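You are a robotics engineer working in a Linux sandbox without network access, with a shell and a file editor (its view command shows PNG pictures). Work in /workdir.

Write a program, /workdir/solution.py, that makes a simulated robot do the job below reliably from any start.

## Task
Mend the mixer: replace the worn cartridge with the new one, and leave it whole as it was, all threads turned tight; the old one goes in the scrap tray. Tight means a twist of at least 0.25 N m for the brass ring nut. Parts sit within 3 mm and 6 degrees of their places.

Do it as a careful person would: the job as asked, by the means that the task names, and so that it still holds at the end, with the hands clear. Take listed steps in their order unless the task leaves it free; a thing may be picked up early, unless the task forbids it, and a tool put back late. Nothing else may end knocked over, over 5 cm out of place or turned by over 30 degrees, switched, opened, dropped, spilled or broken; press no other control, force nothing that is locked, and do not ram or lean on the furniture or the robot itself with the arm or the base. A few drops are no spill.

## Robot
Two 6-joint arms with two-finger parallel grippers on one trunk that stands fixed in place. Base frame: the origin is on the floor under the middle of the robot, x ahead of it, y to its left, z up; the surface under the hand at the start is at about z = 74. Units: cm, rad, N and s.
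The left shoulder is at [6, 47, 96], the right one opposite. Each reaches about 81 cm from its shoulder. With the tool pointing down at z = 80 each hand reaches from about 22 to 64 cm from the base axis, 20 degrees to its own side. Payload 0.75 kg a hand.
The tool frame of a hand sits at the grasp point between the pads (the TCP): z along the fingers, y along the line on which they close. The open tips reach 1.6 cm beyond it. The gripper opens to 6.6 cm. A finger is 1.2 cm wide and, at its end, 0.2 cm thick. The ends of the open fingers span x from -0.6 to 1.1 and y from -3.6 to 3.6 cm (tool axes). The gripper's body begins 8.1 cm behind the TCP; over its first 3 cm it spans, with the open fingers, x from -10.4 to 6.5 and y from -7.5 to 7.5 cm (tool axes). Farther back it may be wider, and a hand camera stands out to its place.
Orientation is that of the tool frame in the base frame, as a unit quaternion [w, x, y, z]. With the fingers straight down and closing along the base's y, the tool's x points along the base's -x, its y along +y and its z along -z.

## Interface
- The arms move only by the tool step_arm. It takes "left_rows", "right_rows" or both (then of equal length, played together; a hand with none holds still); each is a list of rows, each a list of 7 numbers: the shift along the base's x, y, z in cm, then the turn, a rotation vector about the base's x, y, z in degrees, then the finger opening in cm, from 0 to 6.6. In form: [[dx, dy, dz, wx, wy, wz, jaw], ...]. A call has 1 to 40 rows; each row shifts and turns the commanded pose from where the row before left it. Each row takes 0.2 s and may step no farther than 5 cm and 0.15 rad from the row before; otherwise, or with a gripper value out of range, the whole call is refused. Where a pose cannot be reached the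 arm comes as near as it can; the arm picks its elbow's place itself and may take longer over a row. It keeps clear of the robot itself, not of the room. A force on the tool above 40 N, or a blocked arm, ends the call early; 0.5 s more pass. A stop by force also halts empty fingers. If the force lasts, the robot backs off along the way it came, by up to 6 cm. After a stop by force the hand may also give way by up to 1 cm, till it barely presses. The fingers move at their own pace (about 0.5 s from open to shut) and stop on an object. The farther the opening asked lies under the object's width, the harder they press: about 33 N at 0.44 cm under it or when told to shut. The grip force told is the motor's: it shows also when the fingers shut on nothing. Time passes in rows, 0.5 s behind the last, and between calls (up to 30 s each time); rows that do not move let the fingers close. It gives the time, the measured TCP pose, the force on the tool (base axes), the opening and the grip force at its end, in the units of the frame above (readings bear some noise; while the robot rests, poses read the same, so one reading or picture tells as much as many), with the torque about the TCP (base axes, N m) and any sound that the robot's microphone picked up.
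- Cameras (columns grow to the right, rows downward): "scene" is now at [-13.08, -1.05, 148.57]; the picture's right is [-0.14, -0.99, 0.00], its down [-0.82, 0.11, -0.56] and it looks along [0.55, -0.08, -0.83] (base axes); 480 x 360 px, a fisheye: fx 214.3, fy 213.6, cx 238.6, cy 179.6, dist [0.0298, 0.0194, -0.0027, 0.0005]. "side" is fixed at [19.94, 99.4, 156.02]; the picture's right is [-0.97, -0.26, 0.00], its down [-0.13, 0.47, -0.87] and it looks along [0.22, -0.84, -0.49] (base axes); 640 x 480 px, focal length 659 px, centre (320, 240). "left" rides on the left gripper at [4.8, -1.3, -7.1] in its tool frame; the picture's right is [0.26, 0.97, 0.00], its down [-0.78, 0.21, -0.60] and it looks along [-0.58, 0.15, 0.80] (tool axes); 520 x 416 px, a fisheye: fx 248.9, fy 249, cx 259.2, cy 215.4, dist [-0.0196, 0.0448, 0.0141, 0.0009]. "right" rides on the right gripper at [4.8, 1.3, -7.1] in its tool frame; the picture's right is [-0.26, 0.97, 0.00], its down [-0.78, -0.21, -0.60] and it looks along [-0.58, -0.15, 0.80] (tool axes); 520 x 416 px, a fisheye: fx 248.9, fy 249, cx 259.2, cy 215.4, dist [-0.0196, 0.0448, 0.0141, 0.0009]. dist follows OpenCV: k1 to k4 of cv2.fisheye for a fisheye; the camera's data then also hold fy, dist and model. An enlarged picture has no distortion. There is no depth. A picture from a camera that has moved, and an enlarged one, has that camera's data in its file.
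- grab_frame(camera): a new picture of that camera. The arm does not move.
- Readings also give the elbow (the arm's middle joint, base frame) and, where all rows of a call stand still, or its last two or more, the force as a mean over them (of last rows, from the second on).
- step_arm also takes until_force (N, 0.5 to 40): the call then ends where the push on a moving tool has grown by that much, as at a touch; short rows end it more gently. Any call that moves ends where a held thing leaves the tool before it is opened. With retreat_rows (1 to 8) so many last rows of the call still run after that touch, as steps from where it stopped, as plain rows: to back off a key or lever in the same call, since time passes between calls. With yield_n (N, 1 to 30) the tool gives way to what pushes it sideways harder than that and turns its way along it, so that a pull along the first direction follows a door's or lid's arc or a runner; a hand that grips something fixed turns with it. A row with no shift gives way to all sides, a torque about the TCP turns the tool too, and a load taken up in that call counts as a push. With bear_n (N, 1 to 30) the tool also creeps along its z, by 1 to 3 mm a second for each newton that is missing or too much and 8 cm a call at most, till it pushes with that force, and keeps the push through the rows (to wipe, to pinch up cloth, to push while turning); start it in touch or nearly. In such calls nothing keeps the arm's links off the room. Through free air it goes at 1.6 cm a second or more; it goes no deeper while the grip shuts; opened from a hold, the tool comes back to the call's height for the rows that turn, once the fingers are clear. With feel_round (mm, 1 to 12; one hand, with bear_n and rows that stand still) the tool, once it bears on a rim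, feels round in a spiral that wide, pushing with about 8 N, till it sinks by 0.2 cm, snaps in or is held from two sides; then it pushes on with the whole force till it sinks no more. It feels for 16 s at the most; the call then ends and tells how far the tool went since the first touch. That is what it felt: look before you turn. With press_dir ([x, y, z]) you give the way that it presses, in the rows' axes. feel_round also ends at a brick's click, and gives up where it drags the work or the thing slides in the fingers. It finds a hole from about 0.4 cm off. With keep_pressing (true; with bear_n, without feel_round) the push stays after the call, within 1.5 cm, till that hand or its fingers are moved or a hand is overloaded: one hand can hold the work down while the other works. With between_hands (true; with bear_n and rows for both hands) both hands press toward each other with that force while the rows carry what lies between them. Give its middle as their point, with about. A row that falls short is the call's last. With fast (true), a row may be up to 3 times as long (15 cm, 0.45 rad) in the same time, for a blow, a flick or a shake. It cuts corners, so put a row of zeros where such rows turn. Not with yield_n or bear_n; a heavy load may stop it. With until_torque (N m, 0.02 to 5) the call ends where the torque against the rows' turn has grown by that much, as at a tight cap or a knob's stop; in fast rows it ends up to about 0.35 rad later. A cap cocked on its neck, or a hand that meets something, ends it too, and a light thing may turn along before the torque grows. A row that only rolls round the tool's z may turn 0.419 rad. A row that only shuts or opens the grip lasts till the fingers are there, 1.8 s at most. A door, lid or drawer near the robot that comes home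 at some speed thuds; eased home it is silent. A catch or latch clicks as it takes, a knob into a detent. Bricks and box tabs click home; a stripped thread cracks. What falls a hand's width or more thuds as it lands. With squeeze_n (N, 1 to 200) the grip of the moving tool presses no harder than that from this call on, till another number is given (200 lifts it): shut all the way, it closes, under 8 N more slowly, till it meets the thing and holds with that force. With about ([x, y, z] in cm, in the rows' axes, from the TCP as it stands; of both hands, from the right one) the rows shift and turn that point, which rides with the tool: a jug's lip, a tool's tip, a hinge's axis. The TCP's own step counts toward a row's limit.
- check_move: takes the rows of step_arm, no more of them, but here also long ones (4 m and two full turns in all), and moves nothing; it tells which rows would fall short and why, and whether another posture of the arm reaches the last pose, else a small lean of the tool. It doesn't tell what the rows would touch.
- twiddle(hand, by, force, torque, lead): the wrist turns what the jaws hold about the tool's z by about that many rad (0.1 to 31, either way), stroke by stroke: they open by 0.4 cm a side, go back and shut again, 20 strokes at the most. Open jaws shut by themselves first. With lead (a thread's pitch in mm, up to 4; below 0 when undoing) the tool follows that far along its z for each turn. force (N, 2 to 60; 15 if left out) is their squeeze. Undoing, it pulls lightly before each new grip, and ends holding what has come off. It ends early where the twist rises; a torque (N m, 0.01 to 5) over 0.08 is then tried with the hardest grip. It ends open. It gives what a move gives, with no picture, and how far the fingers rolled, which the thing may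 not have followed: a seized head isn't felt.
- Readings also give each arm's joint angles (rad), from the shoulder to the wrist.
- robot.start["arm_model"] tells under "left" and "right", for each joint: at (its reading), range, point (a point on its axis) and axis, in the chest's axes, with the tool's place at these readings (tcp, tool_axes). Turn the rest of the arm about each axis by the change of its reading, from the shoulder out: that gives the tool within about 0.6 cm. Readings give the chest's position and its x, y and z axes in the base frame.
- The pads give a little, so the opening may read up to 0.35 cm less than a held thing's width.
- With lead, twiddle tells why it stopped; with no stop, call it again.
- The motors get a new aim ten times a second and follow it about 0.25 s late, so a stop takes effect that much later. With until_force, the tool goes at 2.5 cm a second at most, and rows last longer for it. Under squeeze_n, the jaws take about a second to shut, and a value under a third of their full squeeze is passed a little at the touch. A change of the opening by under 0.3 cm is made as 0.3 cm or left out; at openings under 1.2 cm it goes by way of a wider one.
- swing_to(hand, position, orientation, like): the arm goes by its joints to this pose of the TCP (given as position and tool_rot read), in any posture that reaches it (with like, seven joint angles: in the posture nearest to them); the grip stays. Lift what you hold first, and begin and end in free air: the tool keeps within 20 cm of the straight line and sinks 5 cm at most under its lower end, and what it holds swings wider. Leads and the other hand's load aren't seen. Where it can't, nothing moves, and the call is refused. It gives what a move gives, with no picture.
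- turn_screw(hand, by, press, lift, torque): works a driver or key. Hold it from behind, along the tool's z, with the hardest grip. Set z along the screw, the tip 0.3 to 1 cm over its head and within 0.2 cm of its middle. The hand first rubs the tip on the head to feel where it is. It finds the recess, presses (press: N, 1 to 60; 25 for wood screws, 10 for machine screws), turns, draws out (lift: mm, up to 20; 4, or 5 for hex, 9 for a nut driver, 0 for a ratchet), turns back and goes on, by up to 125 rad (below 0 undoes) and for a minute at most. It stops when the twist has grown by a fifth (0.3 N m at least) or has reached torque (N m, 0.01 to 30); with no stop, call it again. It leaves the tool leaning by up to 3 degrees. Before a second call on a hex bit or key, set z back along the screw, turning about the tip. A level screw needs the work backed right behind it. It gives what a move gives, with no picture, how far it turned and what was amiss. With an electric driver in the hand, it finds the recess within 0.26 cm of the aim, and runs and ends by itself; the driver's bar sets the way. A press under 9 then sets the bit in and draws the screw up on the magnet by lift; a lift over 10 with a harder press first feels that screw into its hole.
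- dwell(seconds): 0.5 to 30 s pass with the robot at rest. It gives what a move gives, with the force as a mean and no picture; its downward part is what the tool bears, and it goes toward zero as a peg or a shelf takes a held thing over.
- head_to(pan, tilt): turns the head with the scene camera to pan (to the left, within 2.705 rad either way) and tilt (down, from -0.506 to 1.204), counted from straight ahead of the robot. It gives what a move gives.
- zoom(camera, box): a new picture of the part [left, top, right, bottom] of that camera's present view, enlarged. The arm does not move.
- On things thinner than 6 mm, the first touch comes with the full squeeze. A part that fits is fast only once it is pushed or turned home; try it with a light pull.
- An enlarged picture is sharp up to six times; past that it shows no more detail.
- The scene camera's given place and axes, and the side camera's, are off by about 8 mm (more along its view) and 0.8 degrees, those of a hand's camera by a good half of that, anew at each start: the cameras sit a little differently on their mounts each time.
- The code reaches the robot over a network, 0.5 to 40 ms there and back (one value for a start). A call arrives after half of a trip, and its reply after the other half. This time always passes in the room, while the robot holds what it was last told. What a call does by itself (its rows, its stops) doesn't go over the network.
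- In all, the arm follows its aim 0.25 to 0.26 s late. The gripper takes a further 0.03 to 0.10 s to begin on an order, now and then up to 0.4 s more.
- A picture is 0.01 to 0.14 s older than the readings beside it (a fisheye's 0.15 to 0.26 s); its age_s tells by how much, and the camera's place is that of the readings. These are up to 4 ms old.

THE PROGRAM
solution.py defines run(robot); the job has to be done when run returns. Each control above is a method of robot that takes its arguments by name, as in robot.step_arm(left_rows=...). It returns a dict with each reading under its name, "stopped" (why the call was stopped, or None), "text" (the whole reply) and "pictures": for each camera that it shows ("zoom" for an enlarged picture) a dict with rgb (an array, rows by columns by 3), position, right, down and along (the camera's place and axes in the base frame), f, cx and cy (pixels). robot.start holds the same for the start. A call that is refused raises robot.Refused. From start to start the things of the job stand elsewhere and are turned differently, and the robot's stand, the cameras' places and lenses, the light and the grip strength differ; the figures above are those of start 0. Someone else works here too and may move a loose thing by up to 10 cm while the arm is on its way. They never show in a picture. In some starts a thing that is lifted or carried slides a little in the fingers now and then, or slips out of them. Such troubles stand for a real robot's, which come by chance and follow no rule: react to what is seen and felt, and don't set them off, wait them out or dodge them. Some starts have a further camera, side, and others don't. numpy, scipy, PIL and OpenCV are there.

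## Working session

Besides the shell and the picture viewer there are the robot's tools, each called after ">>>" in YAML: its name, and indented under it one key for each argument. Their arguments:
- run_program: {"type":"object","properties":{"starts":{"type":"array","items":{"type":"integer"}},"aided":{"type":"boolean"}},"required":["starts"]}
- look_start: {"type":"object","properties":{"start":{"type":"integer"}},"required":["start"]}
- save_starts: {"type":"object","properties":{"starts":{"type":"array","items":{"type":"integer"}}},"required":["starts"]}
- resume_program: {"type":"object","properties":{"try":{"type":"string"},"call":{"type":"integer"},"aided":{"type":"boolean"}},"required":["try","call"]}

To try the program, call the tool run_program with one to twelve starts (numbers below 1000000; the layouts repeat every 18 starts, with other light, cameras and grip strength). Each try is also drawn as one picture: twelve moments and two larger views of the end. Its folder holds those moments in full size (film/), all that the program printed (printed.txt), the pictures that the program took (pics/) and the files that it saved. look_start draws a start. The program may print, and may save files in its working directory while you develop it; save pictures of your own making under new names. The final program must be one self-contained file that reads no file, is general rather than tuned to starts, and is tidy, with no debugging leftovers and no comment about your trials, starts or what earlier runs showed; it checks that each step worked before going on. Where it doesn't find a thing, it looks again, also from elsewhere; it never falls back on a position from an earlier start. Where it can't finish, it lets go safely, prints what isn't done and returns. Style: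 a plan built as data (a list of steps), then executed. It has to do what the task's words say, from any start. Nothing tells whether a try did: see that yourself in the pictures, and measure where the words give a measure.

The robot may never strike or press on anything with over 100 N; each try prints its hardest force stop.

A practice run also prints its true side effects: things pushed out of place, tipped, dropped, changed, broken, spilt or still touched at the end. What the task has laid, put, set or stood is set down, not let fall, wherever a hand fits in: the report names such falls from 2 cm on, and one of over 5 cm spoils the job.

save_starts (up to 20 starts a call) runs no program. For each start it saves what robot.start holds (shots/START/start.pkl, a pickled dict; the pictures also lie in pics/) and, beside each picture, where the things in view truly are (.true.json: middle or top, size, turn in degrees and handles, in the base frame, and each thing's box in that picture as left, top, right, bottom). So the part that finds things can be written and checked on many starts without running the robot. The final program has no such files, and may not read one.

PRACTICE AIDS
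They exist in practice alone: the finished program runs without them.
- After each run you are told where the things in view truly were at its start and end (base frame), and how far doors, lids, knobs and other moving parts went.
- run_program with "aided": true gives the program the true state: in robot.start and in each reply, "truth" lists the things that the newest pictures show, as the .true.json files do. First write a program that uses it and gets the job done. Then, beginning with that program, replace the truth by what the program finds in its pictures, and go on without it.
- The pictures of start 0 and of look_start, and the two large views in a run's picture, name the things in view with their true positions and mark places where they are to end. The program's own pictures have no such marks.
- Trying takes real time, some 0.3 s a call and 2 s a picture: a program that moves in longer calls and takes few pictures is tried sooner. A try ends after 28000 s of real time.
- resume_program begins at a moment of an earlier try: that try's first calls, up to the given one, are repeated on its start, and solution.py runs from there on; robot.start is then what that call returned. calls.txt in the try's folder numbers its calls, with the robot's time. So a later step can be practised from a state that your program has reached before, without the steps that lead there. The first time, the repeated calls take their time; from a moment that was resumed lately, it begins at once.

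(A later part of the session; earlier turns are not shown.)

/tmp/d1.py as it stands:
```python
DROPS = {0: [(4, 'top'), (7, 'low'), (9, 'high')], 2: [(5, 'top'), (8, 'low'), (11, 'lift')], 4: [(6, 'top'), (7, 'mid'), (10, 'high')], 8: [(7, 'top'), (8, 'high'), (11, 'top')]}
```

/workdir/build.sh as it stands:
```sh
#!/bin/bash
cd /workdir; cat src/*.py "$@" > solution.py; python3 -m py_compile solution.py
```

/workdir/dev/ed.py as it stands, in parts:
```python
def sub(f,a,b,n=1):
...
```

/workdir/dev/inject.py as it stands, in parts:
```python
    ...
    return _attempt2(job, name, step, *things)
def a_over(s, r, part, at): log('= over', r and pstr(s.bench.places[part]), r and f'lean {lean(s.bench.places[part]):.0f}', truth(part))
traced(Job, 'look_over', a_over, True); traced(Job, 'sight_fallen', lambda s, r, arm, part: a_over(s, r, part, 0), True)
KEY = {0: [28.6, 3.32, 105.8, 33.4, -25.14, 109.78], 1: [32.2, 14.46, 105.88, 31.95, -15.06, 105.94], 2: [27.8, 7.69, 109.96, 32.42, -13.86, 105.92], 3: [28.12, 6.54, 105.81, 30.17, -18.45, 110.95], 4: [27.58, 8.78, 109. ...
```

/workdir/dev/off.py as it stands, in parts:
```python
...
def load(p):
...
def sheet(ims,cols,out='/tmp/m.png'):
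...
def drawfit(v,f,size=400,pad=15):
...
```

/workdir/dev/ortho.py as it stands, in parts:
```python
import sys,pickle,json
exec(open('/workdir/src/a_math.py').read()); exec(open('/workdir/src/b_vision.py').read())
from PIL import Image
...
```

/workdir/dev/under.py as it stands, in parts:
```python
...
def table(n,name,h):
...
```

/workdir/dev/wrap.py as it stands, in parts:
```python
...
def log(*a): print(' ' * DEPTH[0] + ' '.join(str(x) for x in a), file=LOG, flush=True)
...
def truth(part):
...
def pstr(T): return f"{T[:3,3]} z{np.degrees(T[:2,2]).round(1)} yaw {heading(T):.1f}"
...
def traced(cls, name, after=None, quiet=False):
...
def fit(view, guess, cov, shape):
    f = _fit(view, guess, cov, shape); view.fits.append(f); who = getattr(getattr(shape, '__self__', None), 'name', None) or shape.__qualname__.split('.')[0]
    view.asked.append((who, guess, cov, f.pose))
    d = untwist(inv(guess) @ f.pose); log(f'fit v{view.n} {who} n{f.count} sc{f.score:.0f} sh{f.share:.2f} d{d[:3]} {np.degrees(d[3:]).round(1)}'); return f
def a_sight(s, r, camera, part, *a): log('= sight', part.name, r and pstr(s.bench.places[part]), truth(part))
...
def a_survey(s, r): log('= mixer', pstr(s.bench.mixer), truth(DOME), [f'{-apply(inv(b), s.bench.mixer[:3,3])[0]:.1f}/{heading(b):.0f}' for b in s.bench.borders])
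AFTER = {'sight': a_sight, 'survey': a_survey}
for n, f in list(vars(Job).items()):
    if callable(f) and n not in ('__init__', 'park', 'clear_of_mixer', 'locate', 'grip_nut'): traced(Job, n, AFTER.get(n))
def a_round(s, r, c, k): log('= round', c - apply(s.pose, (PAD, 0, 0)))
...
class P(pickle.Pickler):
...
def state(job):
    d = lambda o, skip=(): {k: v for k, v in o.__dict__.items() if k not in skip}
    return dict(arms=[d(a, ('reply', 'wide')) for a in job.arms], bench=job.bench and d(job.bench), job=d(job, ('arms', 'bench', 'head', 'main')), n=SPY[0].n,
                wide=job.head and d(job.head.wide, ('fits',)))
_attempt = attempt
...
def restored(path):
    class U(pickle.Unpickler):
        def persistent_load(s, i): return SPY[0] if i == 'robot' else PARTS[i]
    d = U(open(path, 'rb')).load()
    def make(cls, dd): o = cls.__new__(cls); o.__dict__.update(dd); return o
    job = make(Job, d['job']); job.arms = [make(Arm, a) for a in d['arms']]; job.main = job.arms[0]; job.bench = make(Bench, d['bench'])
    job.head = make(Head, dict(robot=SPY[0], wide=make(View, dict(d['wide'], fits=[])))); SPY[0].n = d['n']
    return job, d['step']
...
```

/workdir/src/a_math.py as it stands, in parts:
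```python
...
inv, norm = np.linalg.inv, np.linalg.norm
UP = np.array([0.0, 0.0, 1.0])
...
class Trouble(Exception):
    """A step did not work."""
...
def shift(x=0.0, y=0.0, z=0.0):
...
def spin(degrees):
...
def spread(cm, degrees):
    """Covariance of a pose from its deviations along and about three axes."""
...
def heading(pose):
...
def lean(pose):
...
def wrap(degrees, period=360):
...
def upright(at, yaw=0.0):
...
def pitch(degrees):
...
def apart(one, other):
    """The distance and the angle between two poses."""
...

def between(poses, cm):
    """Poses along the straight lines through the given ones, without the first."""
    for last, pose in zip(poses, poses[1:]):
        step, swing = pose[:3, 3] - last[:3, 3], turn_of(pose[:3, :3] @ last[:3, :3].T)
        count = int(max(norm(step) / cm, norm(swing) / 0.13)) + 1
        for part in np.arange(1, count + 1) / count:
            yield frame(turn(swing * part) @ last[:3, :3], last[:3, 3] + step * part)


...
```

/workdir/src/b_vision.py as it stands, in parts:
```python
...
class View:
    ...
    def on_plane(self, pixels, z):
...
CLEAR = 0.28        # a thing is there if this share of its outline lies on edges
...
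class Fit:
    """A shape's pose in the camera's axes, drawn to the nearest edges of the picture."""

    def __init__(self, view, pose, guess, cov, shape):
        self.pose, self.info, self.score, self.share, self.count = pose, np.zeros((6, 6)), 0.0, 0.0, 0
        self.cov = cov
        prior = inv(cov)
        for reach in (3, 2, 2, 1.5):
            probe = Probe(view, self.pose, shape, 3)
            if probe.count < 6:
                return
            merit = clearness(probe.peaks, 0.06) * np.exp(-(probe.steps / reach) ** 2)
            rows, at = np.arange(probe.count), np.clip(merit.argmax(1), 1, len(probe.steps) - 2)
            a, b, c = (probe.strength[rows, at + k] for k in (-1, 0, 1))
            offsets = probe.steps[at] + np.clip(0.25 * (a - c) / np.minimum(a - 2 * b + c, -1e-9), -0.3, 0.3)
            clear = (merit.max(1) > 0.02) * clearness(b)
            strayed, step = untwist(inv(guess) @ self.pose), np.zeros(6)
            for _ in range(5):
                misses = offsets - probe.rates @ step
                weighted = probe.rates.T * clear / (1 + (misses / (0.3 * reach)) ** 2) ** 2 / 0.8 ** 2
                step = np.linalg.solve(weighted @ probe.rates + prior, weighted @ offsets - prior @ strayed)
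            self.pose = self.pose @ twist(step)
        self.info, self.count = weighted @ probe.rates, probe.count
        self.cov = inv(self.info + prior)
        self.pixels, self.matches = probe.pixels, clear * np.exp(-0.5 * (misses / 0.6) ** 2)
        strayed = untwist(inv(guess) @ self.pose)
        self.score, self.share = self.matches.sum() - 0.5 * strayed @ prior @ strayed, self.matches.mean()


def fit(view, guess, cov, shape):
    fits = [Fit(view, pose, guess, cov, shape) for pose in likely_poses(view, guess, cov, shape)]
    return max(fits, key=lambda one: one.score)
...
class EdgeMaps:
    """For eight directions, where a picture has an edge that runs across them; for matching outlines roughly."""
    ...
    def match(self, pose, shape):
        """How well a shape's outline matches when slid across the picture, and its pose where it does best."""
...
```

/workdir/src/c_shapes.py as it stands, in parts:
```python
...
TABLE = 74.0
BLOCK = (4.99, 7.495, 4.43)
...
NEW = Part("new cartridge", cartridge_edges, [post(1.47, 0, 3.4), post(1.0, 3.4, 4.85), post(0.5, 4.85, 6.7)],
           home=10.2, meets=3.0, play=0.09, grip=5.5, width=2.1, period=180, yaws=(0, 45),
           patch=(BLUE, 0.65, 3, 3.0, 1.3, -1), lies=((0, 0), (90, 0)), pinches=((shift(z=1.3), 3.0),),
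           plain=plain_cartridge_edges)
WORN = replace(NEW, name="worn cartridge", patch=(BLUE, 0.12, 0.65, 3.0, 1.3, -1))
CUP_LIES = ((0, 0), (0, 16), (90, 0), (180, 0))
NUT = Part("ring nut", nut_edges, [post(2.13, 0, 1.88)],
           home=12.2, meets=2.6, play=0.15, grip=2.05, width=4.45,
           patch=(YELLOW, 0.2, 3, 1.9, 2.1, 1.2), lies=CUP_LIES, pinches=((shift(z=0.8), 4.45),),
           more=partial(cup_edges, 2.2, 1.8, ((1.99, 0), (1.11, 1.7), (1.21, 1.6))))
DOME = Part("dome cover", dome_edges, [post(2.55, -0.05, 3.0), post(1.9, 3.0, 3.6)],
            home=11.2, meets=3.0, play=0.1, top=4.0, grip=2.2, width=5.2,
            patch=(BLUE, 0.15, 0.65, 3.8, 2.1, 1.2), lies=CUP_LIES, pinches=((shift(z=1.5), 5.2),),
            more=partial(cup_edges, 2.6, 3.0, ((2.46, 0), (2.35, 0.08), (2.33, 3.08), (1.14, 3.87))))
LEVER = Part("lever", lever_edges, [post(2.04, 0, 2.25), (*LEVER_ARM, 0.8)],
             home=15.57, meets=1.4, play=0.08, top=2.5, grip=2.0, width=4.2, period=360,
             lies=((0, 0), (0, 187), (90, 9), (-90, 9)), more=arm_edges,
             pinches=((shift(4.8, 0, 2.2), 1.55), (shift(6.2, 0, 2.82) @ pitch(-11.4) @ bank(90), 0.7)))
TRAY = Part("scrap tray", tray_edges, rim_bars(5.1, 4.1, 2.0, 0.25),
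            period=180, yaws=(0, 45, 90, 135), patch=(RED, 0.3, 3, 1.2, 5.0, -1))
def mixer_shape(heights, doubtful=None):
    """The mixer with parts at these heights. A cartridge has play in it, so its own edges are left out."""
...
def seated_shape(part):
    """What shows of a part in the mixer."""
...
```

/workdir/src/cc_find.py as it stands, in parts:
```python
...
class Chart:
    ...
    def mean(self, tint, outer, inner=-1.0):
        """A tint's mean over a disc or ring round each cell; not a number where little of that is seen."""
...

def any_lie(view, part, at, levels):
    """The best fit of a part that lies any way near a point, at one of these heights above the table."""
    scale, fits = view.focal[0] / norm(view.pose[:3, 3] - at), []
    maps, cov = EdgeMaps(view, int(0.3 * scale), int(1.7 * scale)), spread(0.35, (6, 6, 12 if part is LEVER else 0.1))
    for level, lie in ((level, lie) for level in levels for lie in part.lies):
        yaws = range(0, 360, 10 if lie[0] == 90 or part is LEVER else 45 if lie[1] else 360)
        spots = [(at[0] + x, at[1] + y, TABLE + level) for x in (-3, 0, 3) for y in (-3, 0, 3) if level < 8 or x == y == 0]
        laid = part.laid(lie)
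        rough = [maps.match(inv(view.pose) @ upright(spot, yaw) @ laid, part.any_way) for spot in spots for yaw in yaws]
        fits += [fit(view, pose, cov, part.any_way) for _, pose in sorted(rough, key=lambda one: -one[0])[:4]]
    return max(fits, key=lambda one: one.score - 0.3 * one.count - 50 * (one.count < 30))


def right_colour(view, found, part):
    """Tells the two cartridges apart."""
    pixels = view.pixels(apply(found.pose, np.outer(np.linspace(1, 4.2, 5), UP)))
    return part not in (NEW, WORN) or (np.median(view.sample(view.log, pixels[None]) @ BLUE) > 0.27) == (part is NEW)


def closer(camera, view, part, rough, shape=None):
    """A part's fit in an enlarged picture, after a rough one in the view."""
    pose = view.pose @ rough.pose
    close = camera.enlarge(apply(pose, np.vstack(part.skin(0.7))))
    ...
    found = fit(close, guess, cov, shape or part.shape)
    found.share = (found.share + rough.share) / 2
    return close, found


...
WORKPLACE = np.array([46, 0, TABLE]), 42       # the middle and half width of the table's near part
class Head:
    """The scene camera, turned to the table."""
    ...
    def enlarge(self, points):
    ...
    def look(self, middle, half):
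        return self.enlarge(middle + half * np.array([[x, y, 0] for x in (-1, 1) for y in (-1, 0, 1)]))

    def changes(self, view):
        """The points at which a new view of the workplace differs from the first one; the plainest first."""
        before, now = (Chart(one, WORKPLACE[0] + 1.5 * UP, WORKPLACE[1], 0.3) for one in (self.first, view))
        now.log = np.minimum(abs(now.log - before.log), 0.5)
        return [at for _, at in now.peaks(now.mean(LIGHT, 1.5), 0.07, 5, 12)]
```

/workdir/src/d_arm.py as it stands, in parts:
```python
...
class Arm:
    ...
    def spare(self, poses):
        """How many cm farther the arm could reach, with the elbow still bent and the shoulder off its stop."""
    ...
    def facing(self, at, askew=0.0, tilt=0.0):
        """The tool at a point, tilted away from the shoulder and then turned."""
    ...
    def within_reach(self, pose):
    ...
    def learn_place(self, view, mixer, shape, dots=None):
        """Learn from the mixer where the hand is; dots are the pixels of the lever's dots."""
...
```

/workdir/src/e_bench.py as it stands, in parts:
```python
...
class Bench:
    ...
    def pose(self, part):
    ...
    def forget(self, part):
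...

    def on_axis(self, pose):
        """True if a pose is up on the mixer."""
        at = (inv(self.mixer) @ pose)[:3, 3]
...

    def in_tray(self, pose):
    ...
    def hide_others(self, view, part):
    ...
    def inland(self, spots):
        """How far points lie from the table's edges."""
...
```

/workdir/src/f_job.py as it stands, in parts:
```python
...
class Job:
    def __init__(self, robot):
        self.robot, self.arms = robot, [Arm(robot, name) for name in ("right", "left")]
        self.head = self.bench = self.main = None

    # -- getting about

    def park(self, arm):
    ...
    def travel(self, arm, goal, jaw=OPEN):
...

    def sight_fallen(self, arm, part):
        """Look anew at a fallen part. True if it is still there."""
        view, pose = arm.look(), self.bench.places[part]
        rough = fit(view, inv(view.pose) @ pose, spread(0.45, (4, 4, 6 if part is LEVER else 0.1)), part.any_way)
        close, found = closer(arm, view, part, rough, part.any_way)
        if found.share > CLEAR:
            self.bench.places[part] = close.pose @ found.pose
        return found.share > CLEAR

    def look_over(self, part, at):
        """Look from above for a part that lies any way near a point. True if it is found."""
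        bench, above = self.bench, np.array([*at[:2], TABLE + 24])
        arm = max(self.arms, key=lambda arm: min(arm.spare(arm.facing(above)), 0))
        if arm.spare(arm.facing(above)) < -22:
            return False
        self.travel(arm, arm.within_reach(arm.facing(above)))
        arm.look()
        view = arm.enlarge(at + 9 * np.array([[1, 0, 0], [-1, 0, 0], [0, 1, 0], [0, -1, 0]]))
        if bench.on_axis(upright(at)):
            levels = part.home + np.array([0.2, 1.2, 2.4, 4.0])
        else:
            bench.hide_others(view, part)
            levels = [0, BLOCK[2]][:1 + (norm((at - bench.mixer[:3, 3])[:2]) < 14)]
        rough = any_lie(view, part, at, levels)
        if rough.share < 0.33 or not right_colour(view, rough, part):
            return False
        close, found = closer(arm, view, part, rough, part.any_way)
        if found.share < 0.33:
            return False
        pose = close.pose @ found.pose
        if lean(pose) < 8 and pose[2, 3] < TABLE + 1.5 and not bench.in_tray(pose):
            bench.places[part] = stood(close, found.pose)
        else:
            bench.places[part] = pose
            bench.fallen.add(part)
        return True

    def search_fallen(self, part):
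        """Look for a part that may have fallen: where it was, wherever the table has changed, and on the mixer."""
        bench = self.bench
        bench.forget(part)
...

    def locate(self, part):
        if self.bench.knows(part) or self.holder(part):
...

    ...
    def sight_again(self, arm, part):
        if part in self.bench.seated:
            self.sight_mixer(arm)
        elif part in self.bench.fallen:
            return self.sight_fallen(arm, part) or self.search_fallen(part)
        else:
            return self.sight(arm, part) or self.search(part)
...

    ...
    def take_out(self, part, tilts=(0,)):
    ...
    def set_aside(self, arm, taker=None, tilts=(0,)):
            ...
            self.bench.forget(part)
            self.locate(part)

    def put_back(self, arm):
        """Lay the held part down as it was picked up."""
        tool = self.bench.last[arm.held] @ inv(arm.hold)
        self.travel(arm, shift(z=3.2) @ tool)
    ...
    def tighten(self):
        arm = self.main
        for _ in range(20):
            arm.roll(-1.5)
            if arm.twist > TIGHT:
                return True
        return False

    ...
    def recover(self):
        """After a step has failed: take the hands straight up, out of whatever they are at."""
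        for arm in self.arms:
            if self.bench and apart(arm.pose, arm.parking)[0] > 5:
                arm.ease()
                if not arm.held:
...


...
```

View /tmp/m.png

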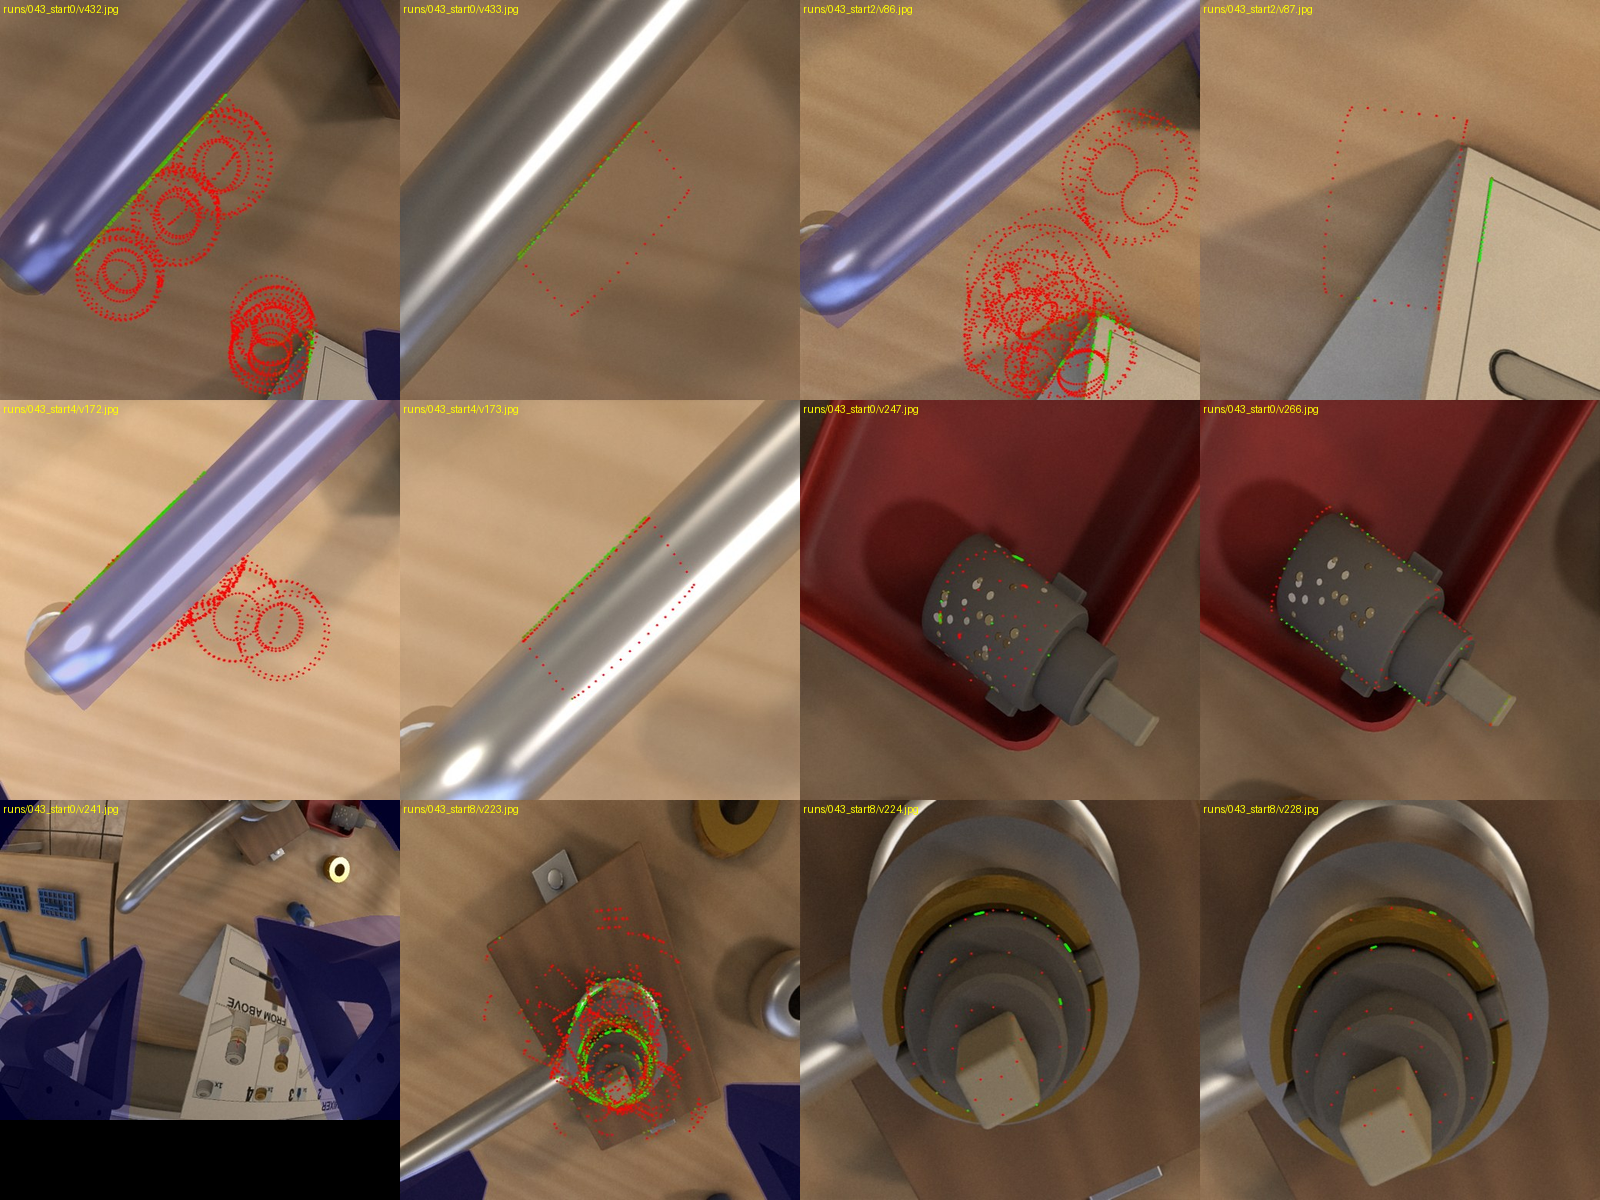

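```bash
cd /workdir && python3 - <<'E'
exec(open('dev/ed.py').read())
sub('src/b_vision.py','''        self.cov = cov
        prior = inv(cov)''','''        self.cov, self.whole = cov, 0.0
        prior = inv(cov)''')
sub('src/b_vision.py','''self.matches.sum() - 0.5 * strayed @ prior @ strayed, self.matches.mean()
''','''self.matches.sum() - 0.5 * strayed @ prior @ strayed, self.matches.mean()
        ways = np.arctan2(*probe.across.T)[:, None] - np.arange(6) * np.pi / 6
        weights = np.cos(ways) ** 8
        self.whole = np.exp(np.log((self.matches @ weights + 0.2) / (weights.sum(0) + 2)).mean())
''')
sub('src/b_vision.py','''    """A shape's pose in the camera's axes, drawn to the nearest edges of the picture."""
''','''    """A shape's pose in the camera's axes, drawn to the nearest edges of the picture.

    share tells how much of its outline lies on edges; whole is high only if that holds in all directions.
    """
''')
s=open('src/cc_find.py').read()
a=s.index('def any_lie('); b=s.index('def right_colour(')
s=s[:a]+'''def best_lie(view, part, groups, shape, slide):
    """The best fit of a part among groups of poses, each of which may be off by so many cm."""
    scale, fits = view.focal[0] / norm((view.pose - groups[0][0])[:3, 3]), []
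    maps, cov = EdgeMaps(view, int(0.3 * scale), int(slide * scale)), spread(0.35, (6, 6, 12 if part.period else 0.1))
    for poses in groups:
        rough = sorted((maps.match(inv(view.pose) @ pose, shape) for pose in poses), key=lambda one: -one[0])
        fits += [fit(view, pose, cov, shape) for _, pose in rough[:4]]
    return max(fits, key=lambda one: one.whole)


def lying_poses(part, at, levels):
    """Groups of poses in which a part may lie near a point, at one of these heights above the table."""
    return [[upright((at[0] + x, at[1] + y, TABLE + level), yaw) @ laid
             for x, y in product((-3, 0, 3), repeat=2) for yaw in range(0, 360, 10 if any(lie) or part is LEVER else 360)]
            for level in levels for lie, laid in zip(part.lies, map(part.laid, part.lies))]


def perched_poses(part, mixer):
    """Groups of poses in which a part may sit loosely on the mixer, level or cocked."""
    turns = [spin(yaw) for yaw in range(0, part.period or 1, 10)]
    cocked = [spin(yaw) @ pitch(16) for yaw in range(0, 360, 45)]
    return [[mixer @ shift(z=part.home + up) @ pose for pose in poses]
            for up in (0.2, 0.8, 1.5) for poses in ([turns] if part.period else [turns, cocked])]


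'''+s[b:]
open('src/cc_find.py','w').write(s)
sub('src/c_shapes.py','lies=((0, 0), (90, 0)), pinches=((shift(z=1.3), 3.0),),','lies=((0, 0), (90, 0), (65, 0)), pinches=((shift(z=1.3), 3.0),),')
sub('src/c_shapes.py','CUP_LIES = ((0, 0), (0, 16), (90, 0), (180, 0))','CUP_LIES = ((0, 0), (90, 0), (180, 0))')
sub('src/cc_find.py','range(0, 360, 10 if any(lie) or part is LEVER else 360)]','range(0, 360, 10 if lie[0] % 180 or part is LEVER else 360)]')
E
cat > dev/lie.py <<'E'
exec(open('/workdir/dev/off.py').read())
import os
TRUE={NEW:'new cartridge',WORN:'worn cartridge',NUT:'brass ring nut',DOME:'dome cover',LEVER:'mixer lever'}
def test(path,part,levels,at=None,mixer=None):
    v=load('/workdir/runs/'+path+'.pkl'); t=v.truth[TRUE[part]]; t0=time.time()
    if at is None: at=v.on_plane(v.size/2,75)+(1,-1,0)
    f=best_lie(v,part,lying_poses(part,at,levels),part.any_way,1.7) if mixer is None else best_lie(v,part,perched_poses(part,mixer),seated_shape(part) if part in (NEW,WORN) else part.any_way,0.7); p=v.pose@f.pose
    print(path,part.name[:5],f'{time.time()-t0:.0f}s n{f.count} sh{f.share:.2f} whole {f.whole:.2f} lean {lean(p):.0f} (true {t["tilt"]})',p[:3,3],t['centre'],right_colour(v,f,part),flush=True)
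    return drawfit(v,f,220,40)
E
for f in 040_start129 040_start137 040_start126 040_start128 040_start132 040_start134 040_start135 040_start138; do cat runs/$f/printed.txt | head -5 | cut -c1-100; done 2>/dev/null | grep "dome\|ring"; grep -h "= mixer" runs/043_start{0,8}/log.txt | cut -c1-70
```

```text
dome  row 12 from [-0.5 -0.  16.2] to [ 0.   0.  13.3] tilt 0
ring  row 8 from [-0.5 -0.1 15.7] to [ 0.   0.  13.6] tilt 0
dome  row 10 from [-0.8  0.1 15.9] to [ 0.1 -0.1 13.7] tilt 6
ring  row 16 from [-0.8  0.1 18.7] to [ 0.   0.  13.6] tilt 0
dome  row 14 from [-2.8 -2.  17.7] to [ 0.   0.  13.3] tilt 0
ring  row 16 from [-2.7 -1.8 18.6] to [ 0.   0.  13.6] tilt 0
dome  row 8 from [ 0.2  0.8 14.3] to [ 0.   0.  13.3] tilt 0
ring  row 16 from [ 0.3  1.1 18.5] to [ 0.   0.  13.6] tilt 0
dome  row 18 from [-1.7 -0.  18.7] to [ 0.   0.  13.3] tilt 0
ring  row 20 from [-7.6  4.  15.8] to [-141.1  164.7  -71.7] tilt 90
dome  row 19 from [-2.5 -5.5 18.2] to [ 0.   0.  13.3] tilt 0
the dome cover is not seen in the hand as it should be
dome  row 16 from [ 1.3  0.3 18.5] to [ 0.   0.  13.3] tilt 0
ring  row 20 from [-7.2  2.8 13. ] to [-8.2  2.3  1. ] tilt 0
dome  row 14 from [ 0.3 -0.3 17.7] to [-0.5 -0.5 15.4] tilt 20
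 = mixer [ 41.3  -16.47  74.  ] z[0. 0.] yaw -34.9 <true#7 [42.0, -17.
 = mixer [ 41.25 -12.22  74.  ] z[0. 0.] yaw -35.3 <true#7 [42.0, -12.
```

```bash
cd /workdir && cat > /tmp/q.py <<'E'
exec(open('/workdir/dev/lie.py').read())
import re
def mix(run):
    l=[l for l in open(f'runs/{run}/log.txt') if '= mixer' in l][0]; n=[float(x) for x in re.findall(r'-?\d+\.\d*',l)]; return upright(n[:3],n[5])
ims=[]
if sys.argv[1]=='a':
    for p,part,lv in (('040_start126/v80',LEVER,[0]),('040_start126/v310',WORN,[0]),('040_start132/v272',WORN,[0]),('041_start143/v190',DOME,[0]),('041_start143/v328',NUT,[0]),('043_start0/v246',WORN,[0]),('043_start0/v265',WORN,[0]),
                  ('043_start0/v432',NUT,[0]),('043_start2/v86',DOME,[0]),('043_start4/v172',NUT,[0]),('043_start4/v172',LEVER,[0]),('043_start2/v86',WORN,[0])): ims.append(test(p,part,lv))
else:
    def find(run,name,cond):
        for f in sorted(glob.glob(f'runs/{run}/v*.pkl'),key=lambda s:int(re.findall(r'v(\d+)',s)[-1])):
            v=pickle.load(open(f,'rb')); t=v['truth'].get(name)
            if t and t['n']==v['n'] and v['dist'] is None and v['pose'][2,3]<130 and not v['asked'] and cond(t): return f[5:-4]
    cases=[(find(r,TRUE[p],lambda t:86<t['centre'][2]<90 and t['tilt']>=k),p) for r,p,k in (('040_start138',DOME,15),('040_start128',DOME,4),('040_start126',DOME,0))]
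    cases+=[('043_start8/v223',WORN),('043_start0/v59',LEVER),('043_start8/v223',NUT),('043_start8/v223',DOME),('043_start8/v223',LEVER)]
    for p,part in cases:
        if p: ims.append(test(p,part,0,mixer=mix(p.split('/')[0])))
sheet(ims,6,f'/tmp/{sys.argv[1]}.png')
E
export OMP_NUM_THREADS=1; (python3 /tmp/q.py a > /tmp/a.txt 2>&1 & python3 /tmp/q.py b > /tmp/b.txt 2>&1; wait); cat /tmp/a.txt /tmp/b.txt; python3 -c "
from PIL import Image; import numpy as np
Image.fromarray(np.vstack([np.array(Image.open(f'/tmp/{k}.png')) for k in 'ab'])).save('/tmp/m.png')"
```

```text
040_start126/v80 lever 10s n133 sh0.64 whole 0.58 lean 174 (true 173) [ 53.78 -13.57  76.55] [58.5, -10.9, 75.3] True
040_start126/v310 worn  5s n88 sh0.57 whole 0.50 lean 88 (true 90) [30.75 -8.13 75.72] [34.0, -4.7, 75.9] True
040_start132/v272 worn  5s n101 sh0.51 whole 0.45 lean 90 (true 90) [ 36.92 -16.36  75.56] [39.7, -14.3, 75.5] True
041_start143/v190 dome  3s n196 sh0.55 whole 0.53 lean 180 (true 180) [36.36 30.22 77.76] [35.5, 30.4, 76.0] True
041_start143/v328 ring  3s n204 sh0.53 whole 0.51 lean 180 (true 180) [39.89 18.43 76.1 ] [39.1, 18.7, 75.0] True
043_start0/v246 worn  5s n81 sh0.64 whole 0.57 lean 60 (true 64) [36.82 -3.39 75.58] [37.1, -1.1, 77.2] True
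043_start0/v265 worn  5s n80 sh0.65 whole 0.58 lean 60 (true 64) [36.87 -3.43 75.53] [37.1, -1.1, 77.2] True
043_start0/v432 ring  2s n136 sh0.72 whole 0.35 lean 87 (true 0) [ 52.56 -24.69  76.3 ] [44.3, -4.2, 75.0] True
043_start2/v86 dome  3s n105 sh0.29 whole 0.18 lean 80 (true 0) [60.93 -9.22 77.76] [42.0, -7.0, 87.3] True
043_start4/v172 ring  2s n83 sh0.76 whole 0.35 lean 95 (true 17) [ 54.39 -18.76  76.82] [42.1, -11.7, 88.4] True
043_start4/v172 lever 9s n60 sh0.32 whole 0.28 lean 2 (true 0) [ 59.5  -22.51  73.79] [30.7, -26.1, 75.9] True
043_start2/v86 worn  5s n95 sh0.23 whole 0.14 lean 89 (true 0) [58.79 -7.81 76.54] [42.0, -7.0, 87.6] True
040_start138/v89 dome  2s n122 sh0.70 whole 0.66 lean 20 (true 20) [ 42.41 -22.39  87.54] [41.3, -22.1, 89.4] True
040_start126/v80 dome  0s n0 sh0.00 whole 0.00 lean 0 (true 0) [ 38.99 -17.3   85.48] [42.0, -17.0, 87.2] True
Traceback (most recent call last):
  File "/tmp/q.py", line 17, in <module>
    if p: ims.append(test(p,part,0,mixer=mix(p.split('/')[0])))
                     ~~~~^^^^^^^^^^^^^^^^^^^^^^^^^^^^^^^^^^^^^
  File "<string>", line 9, in test
  File "<string>", line 15, in drawfit
AttributeError: 'Fit' object has no attribute 'pixels'Traceback (most recent call last):
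  File "<string>", line 3, in <module>
    Image.fromarray(np.vstack([np.array(Image.open(f'/tmp/{k}.png')) for k in 'ab'])).save('/tmp/m.png')
                    ~~~~~~~~~^^^^^^^^^^^^^^^^^^^^^^^^^^^^^^^^^^^^^^^^^^^^^^^^^^^^^^^
    return _nx.concatenate(arrs, 0, dtype=dtype, casting=casting)
           ~~~~~~~~~~~~~~~^^^^^^^^^^^^^^^^^^^^^^^^^^^^^^^^^^^^^^^
ValueError: all the input array dimensions except for the concatenation axis must match exactly, but along dimension 1, the array at index 0 has size 1320 and the array at index 1 has size 1650
```

View /tmp/m.png

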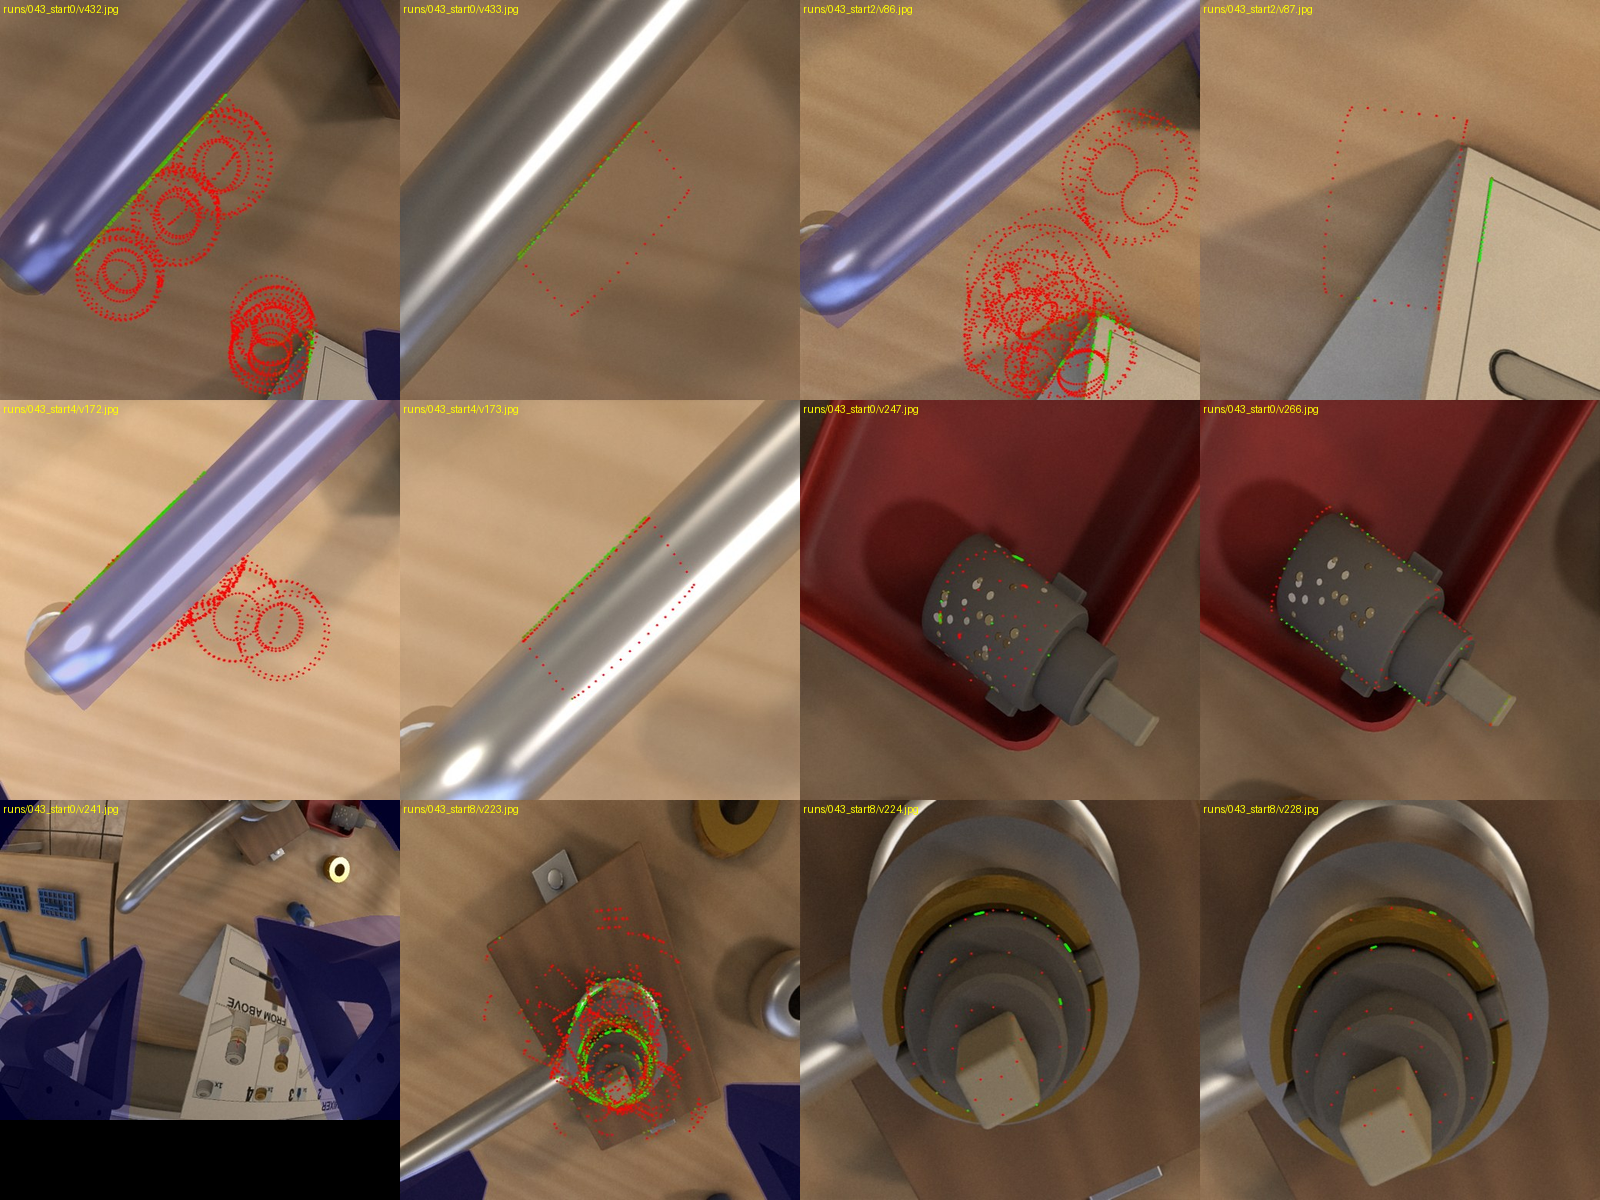

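```bash
cd /workdir && sed -i "s/,('040_start128',DOME,4),('040_start126',DOME,0))/,)/" /tmp/q.py && sed -i "s/cases+=\[/cases+=[('041_start143\/v0',None)][:0]+[/" /tmp/q.py && python3 /tmp/q.py b
```

```text
040_start138/v89 dome  2s n122 sh0.70 whole 0.66 lean 20 (true 20) [ 42.41 -22.39  87.54] [41.3, -22.1, 89.4] True
043_start8/v223 worn  5s n207 sh0.50 whole 0.47 lean 0 (true 0) [ 41.23 -12.19  84.23] [42.0, -12.0, 87.6] True
043_start0/v59 lever 2s n177 sh0.78 whole 0.74 lean 0 (true 0) [ 41.31 -16.42  89.71] [44.6, -18.9, 91.5] True
043_start8/v223 ring  2s n166 sh0.40 whole 0.39 lean 2 (true 0) [ 40.49 -12.64  86.65] [29.2, -11.5, 75.0] True
043_start8/v223 dome  2s n94 sh0.39 whole 0.37 lean 17 (true 0) [ 41.11 -12.08  88.04] [34.6, -2.0, 76.0] True
043_start8/v223 lever 2s n170 sh0.19 whole 0.17 lean 4 (true 0) [ 41.44 -12.76  89.37] [31.2, -26.6, 75.9] True
```

```bash
cd /workdir && python3 - <<'E'
exec(open('dev/ed.py').read())
s=open('src/f_job.py').read()
a=s.index('    def sight_fallen('); b=s.index('    def locate(')
s=s[:a]+'''    def sight_fallen(self, arm, part):
        """Look anew at a fallen part. True if it is still there."""
        view, pose = arm.look(), self.bench.places[part]
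        rough = fit(view, inv(view.pose) @ pose, spread(0.45, (4, 4, 6 if part is LEVER else 0.1)), part.any_way)
        close, found = closer(arm, view, part, rough, part.any_way)
        if found.whole > CLEAR:
            self.bench.places[part] = close.pose @ found.pose
        return found.whole > CLEAR

    def look_over(self, part, at):
        """Look from above for a part that lies any way near a point. Gives how well it shows, and its pose."""
        bench, above, shape = self.bench, np.array([*at[:2], TABLE + 24]), part.any_way
        arm = max(self.arms, key=lambda arm: min(arm.spare(arm.facing(above)), 0))
        self.travel(arm, arm.within_reach(arm.facing(above)))
        view = arm.look()
        if bench.on_axis(upright(at)):
            arm.learn_place(view, bench.mixer, mixer_shape(bench.seated))
            view, groups, slide = arm.enlarge(square(at, 6)), perched_poses(part, bench.mixer), 0.5
            shape = seated_shape(part) if part in (NEW, WORN) else shape
        else:
            levels = [0, BLOCK[2]] if norm((at - bench.mixer[:3, 3])[:2]) < 14 else [0]
            view, groups, slide = arm.enlarge(square(at, 8)), lying_poses(part, at, levels), 1.7
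            bench.hide_others(view, part)
        close, found = closer(arm, view, part, best_lie(view, part, groups, shape, slide), shape)
        return found.whole * right_colour(close, found, part), close.pose @ found.pose

    def search_fallen(self, part):
        """Look for a part that may have fallen: on the mixer, wherever the table has changed, and where it was."""
        bench = self.bench
        bench.forget(part)
        for arm in self.arms:
            self.park(arm)
        self.robot.dwell(seconds=2)
        view, last = self.head.look(*WORKPLACE), bench.last[part][:3, 3]
        bench.hide_others(view, part)
        points = [at for at in self.head.changes(view) if bench.inland(at) > -2][:5]
        points.insert(1, bench.mixer[:3, 3] + UP * (part.home + 2))
        merit, pose = CLEAR, None
        for at in points + ([last] if last[2] < TABLE + 8 else []):
            shows, seen = self.look_over(part, at)
            shows -= 0.06 * sum(thing is part and apart(seen, tried)[0] < 3 for thing, tried in self.finds)
            if shows > merit:
                merit, pose = shows, seen
            if merit > 0.44:
                break
        if pose is None:
            raise Trouble("the %s is not seen" % part.name)
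        self.finds.append((part, pose))
        bench.note_fallen(part, pose)

'''+s[b:]
open('src/f_job.py','w').write(s)
sub('src/f_job.py','''        self.head = self.bench = self.main = None
''','''        self.head = self.bench = self.main = None
        self.finds = []
''')
sub('src/e_bench.py','''    def on_axis(self, pose):''','''    def note_fallen(self, part, pose):
        if part in (NEW, WORN) and self.on_axis(pose):
            self.seated[part] = pose[2, 3] - TABLE
        elif lean(pose) < 8 and pose[2, 3] < TABLE + 1.5 and not self.in_tray(pose):
            self.places[part] = upright((*pose[:2, 3], TABLE), heading(pose))
        else:
            self.places[part] = pose
            self.fallen.add(part)

    def on_axis(self, pose):''')
sub('src/cc_find.py','''        return self.enlarge(middle + half * np.array([[x, y, 0] for x in (-1, 1) for y in (-1, 0, 1)]))''','''        return self.enlarge(square(middle, half))''')
sub('src/a_math.py','''def between(''','''def square(middle, half):
    return middle + half * np.array([[x, y, 0] for x in (-1, 1) for y in (-1, 0, 1)])


def between(''')
sub('src/cc_find.py','''        """The points at which a new view of the workplace differs from the first one; the plainest first."""''',
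'''        """Where a new view of the workplace differs both from the first one and from the table; the plainest first."""''')
sub('src/cc_find.py','''        now.log = np.minimum(abs(now.log - before.log), 0.5)
''','''        table = now.seen & (norm(now.points - WORKPLACE[0], axis=-1) < 16)
        change, odd = (abs(log - np.median(log[table], axis=0)) for log in (now.log - before.log, now.log))
        now.log = np.minimum(np.minimum(change, odd), 0.5)
''')
sub('src/cc_find.py','''    found.share = (found.share + rough.share) / 2
''','''    found.share, found.whole = (found.share + rough.share) / 2, np.sqrt(found.whole * rough.whole)
''')
sub('src/f_job.py','''        if part in self.bench.seated:
            self.take_out(part)
        self.locate(TRAY)
        self.locate(part)
''','''        self.locate(part)
        if part in self.bench.seated:
            self.take_out(part)
        self.locate(TRAY)
''')
sub('src/f_job.py','''        arm = self.main
        if part in self.bench.seated:
            self.take_out(part)
''','''        arm = self.main
        self.locate(part)
        if part in self.bench.seated:
            self.take_out(part)
''')
sub('src/f_job.py','''        """After a step has failed: take the hands straight up, out of whatever they are at."""
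''','''        """After a step has failed: take the hands straight up, out of whatever they are at."""
        for part in list(self.bench.fallen) if self.bench else ():
            self.bench.forget(part)
''')
sub('dev/inject.py','''def a_over(s, r, part, at): log('= over', r and pstr(s.bench.places[part]), r and f'lean {lean(s.bench.places[part]):.0f}', truth(part))
traced(Job, 'look_over', a_over, True); traced(Job, 'sight_fallen', lambda s, r, arm, part: a_over(s, r, part, 0), True)
''','')
sub('dev/wrap.py',"AFTER = {'sight': a_sight, 'survey': a_survey}","""def a_over(s, r, part, at): log(f'= over {r[0]:.2f}', r[1][:3, 3], f'lean {lean(r[1]):.0f}', truth(part))
def a_fallen(s, r, arm, part): log('= fallen', r, s.bench.places[part][:3, 3], f'lean {lean(s.bench.places[part]):.0f}', truth(part))
AFTER = {'sight': a_sight, 'survey': a_survey, 'look_over': a_over, 'sight_fallen': a_fallen}""")
sub('dev/wrap.py',"'locate', 'grip_nut')","'locate', 'grip_nut', 'holder', 'pincher')")
sub('dev/wrap.py',"sh{f.share:.2f} d","sh{f.share:.2f} wh{f.whole:.2f} d")
sub('dev/wrap.py',"wide=job.head and d(job.head.wide, ('fits',)))","wide=job.head and d(job.head.wide, ('fits',)), first=job.head and d(job.head.first, ('fits',)))")
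sub('dev/wrap.py',"wide=make(View, dict(d['wide'], fits=[]))))","wide=make(View, dict(d['wide'], fits=[])), first=make(View, dict(d['first'], fits=[]))))")
E
cat > /tmp/q.py <<'E'
exec(open('/workdir/dev/off.py').read())
import os
for d,n in (('043_start0',427),('043_start2',81),('043_start4',167),('043_start8',210)):
    n=[k for k in range(n-2,n+3) if os.path.exists(f'runs/{d}/v{k}.pkl')][0]
    h=Head.__new__(Head); h.first=load(f'runs/{d}/v6.pkl'); v=load(f'runs/{d}/v{n}.pkl'); print(d,n,[p[:2].round().tolist() for p in h.changes(v)])
E
python3 /tmp/q.py
```

```text
043_start0 427 [[44.0, -4.0], [30.0, 1.0], [28.0, -23.0], [37.0, -10.0], [37.0, -5.0], [28.0, 7.0], [27.0, -29.0], [32.0, -11.0], [35.0, 1.0], [28.0, -3.0], [33.0, 6.0], [29.0, 12.0]]
043_start2 81 [[27.0, -22.0], [58.0, -9.0], [64.0, -16.0], [27.0, -17.0]]
043_start4 167 [[29.0, -12.0], [63.0, -20.0], [58.0, -17.0], [55.0, -13.0], [25.0, -8.0], [26.0, -20.0], [20.0, -32.0], [29.0, 25.0], [28.0, 18.0], [34.0, -10.0], [29.0, -5.0], [19.0, -27.0]]
043_start8 210 [[33.0, -5.0], [20.0, -33.0], [27.0, -14.0], [27.0, -26.0], [32.0, 27.0], [41.0, -5.0], [29.0, -9.0], [28.0, -21.0], [29.0, -2.0], [19.0, -28.0], [59.0, -19.0], [63.0, -21.0]]
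```

```bash
cd /workdir && ./build.sh dev/wrap.py dev/inject.py /tmp/d1.py; cat > dev/r.sh <<'E'
#!/bin/bash
# r.sh RUN [max]: the story of the rescues in a run
grep "DROP\|= over\|= fallen\|!!\|> hand_over\|> pick_up\|> set_down\|Error\|^==== end" runs/$1/log.txt | sed -n '/DROP\|!!/,$p' | sed 's/  */ /g; s/z\[0. 0.\] //; s/\[ /[/g; s/ foot.*tilt/ tilt/; s/<true#[0-9]*/<t/' | cut -c1-130 | uniq | head -${2:-40}
E
chmod +x dev/r.sh
```

```text
(no output)
```

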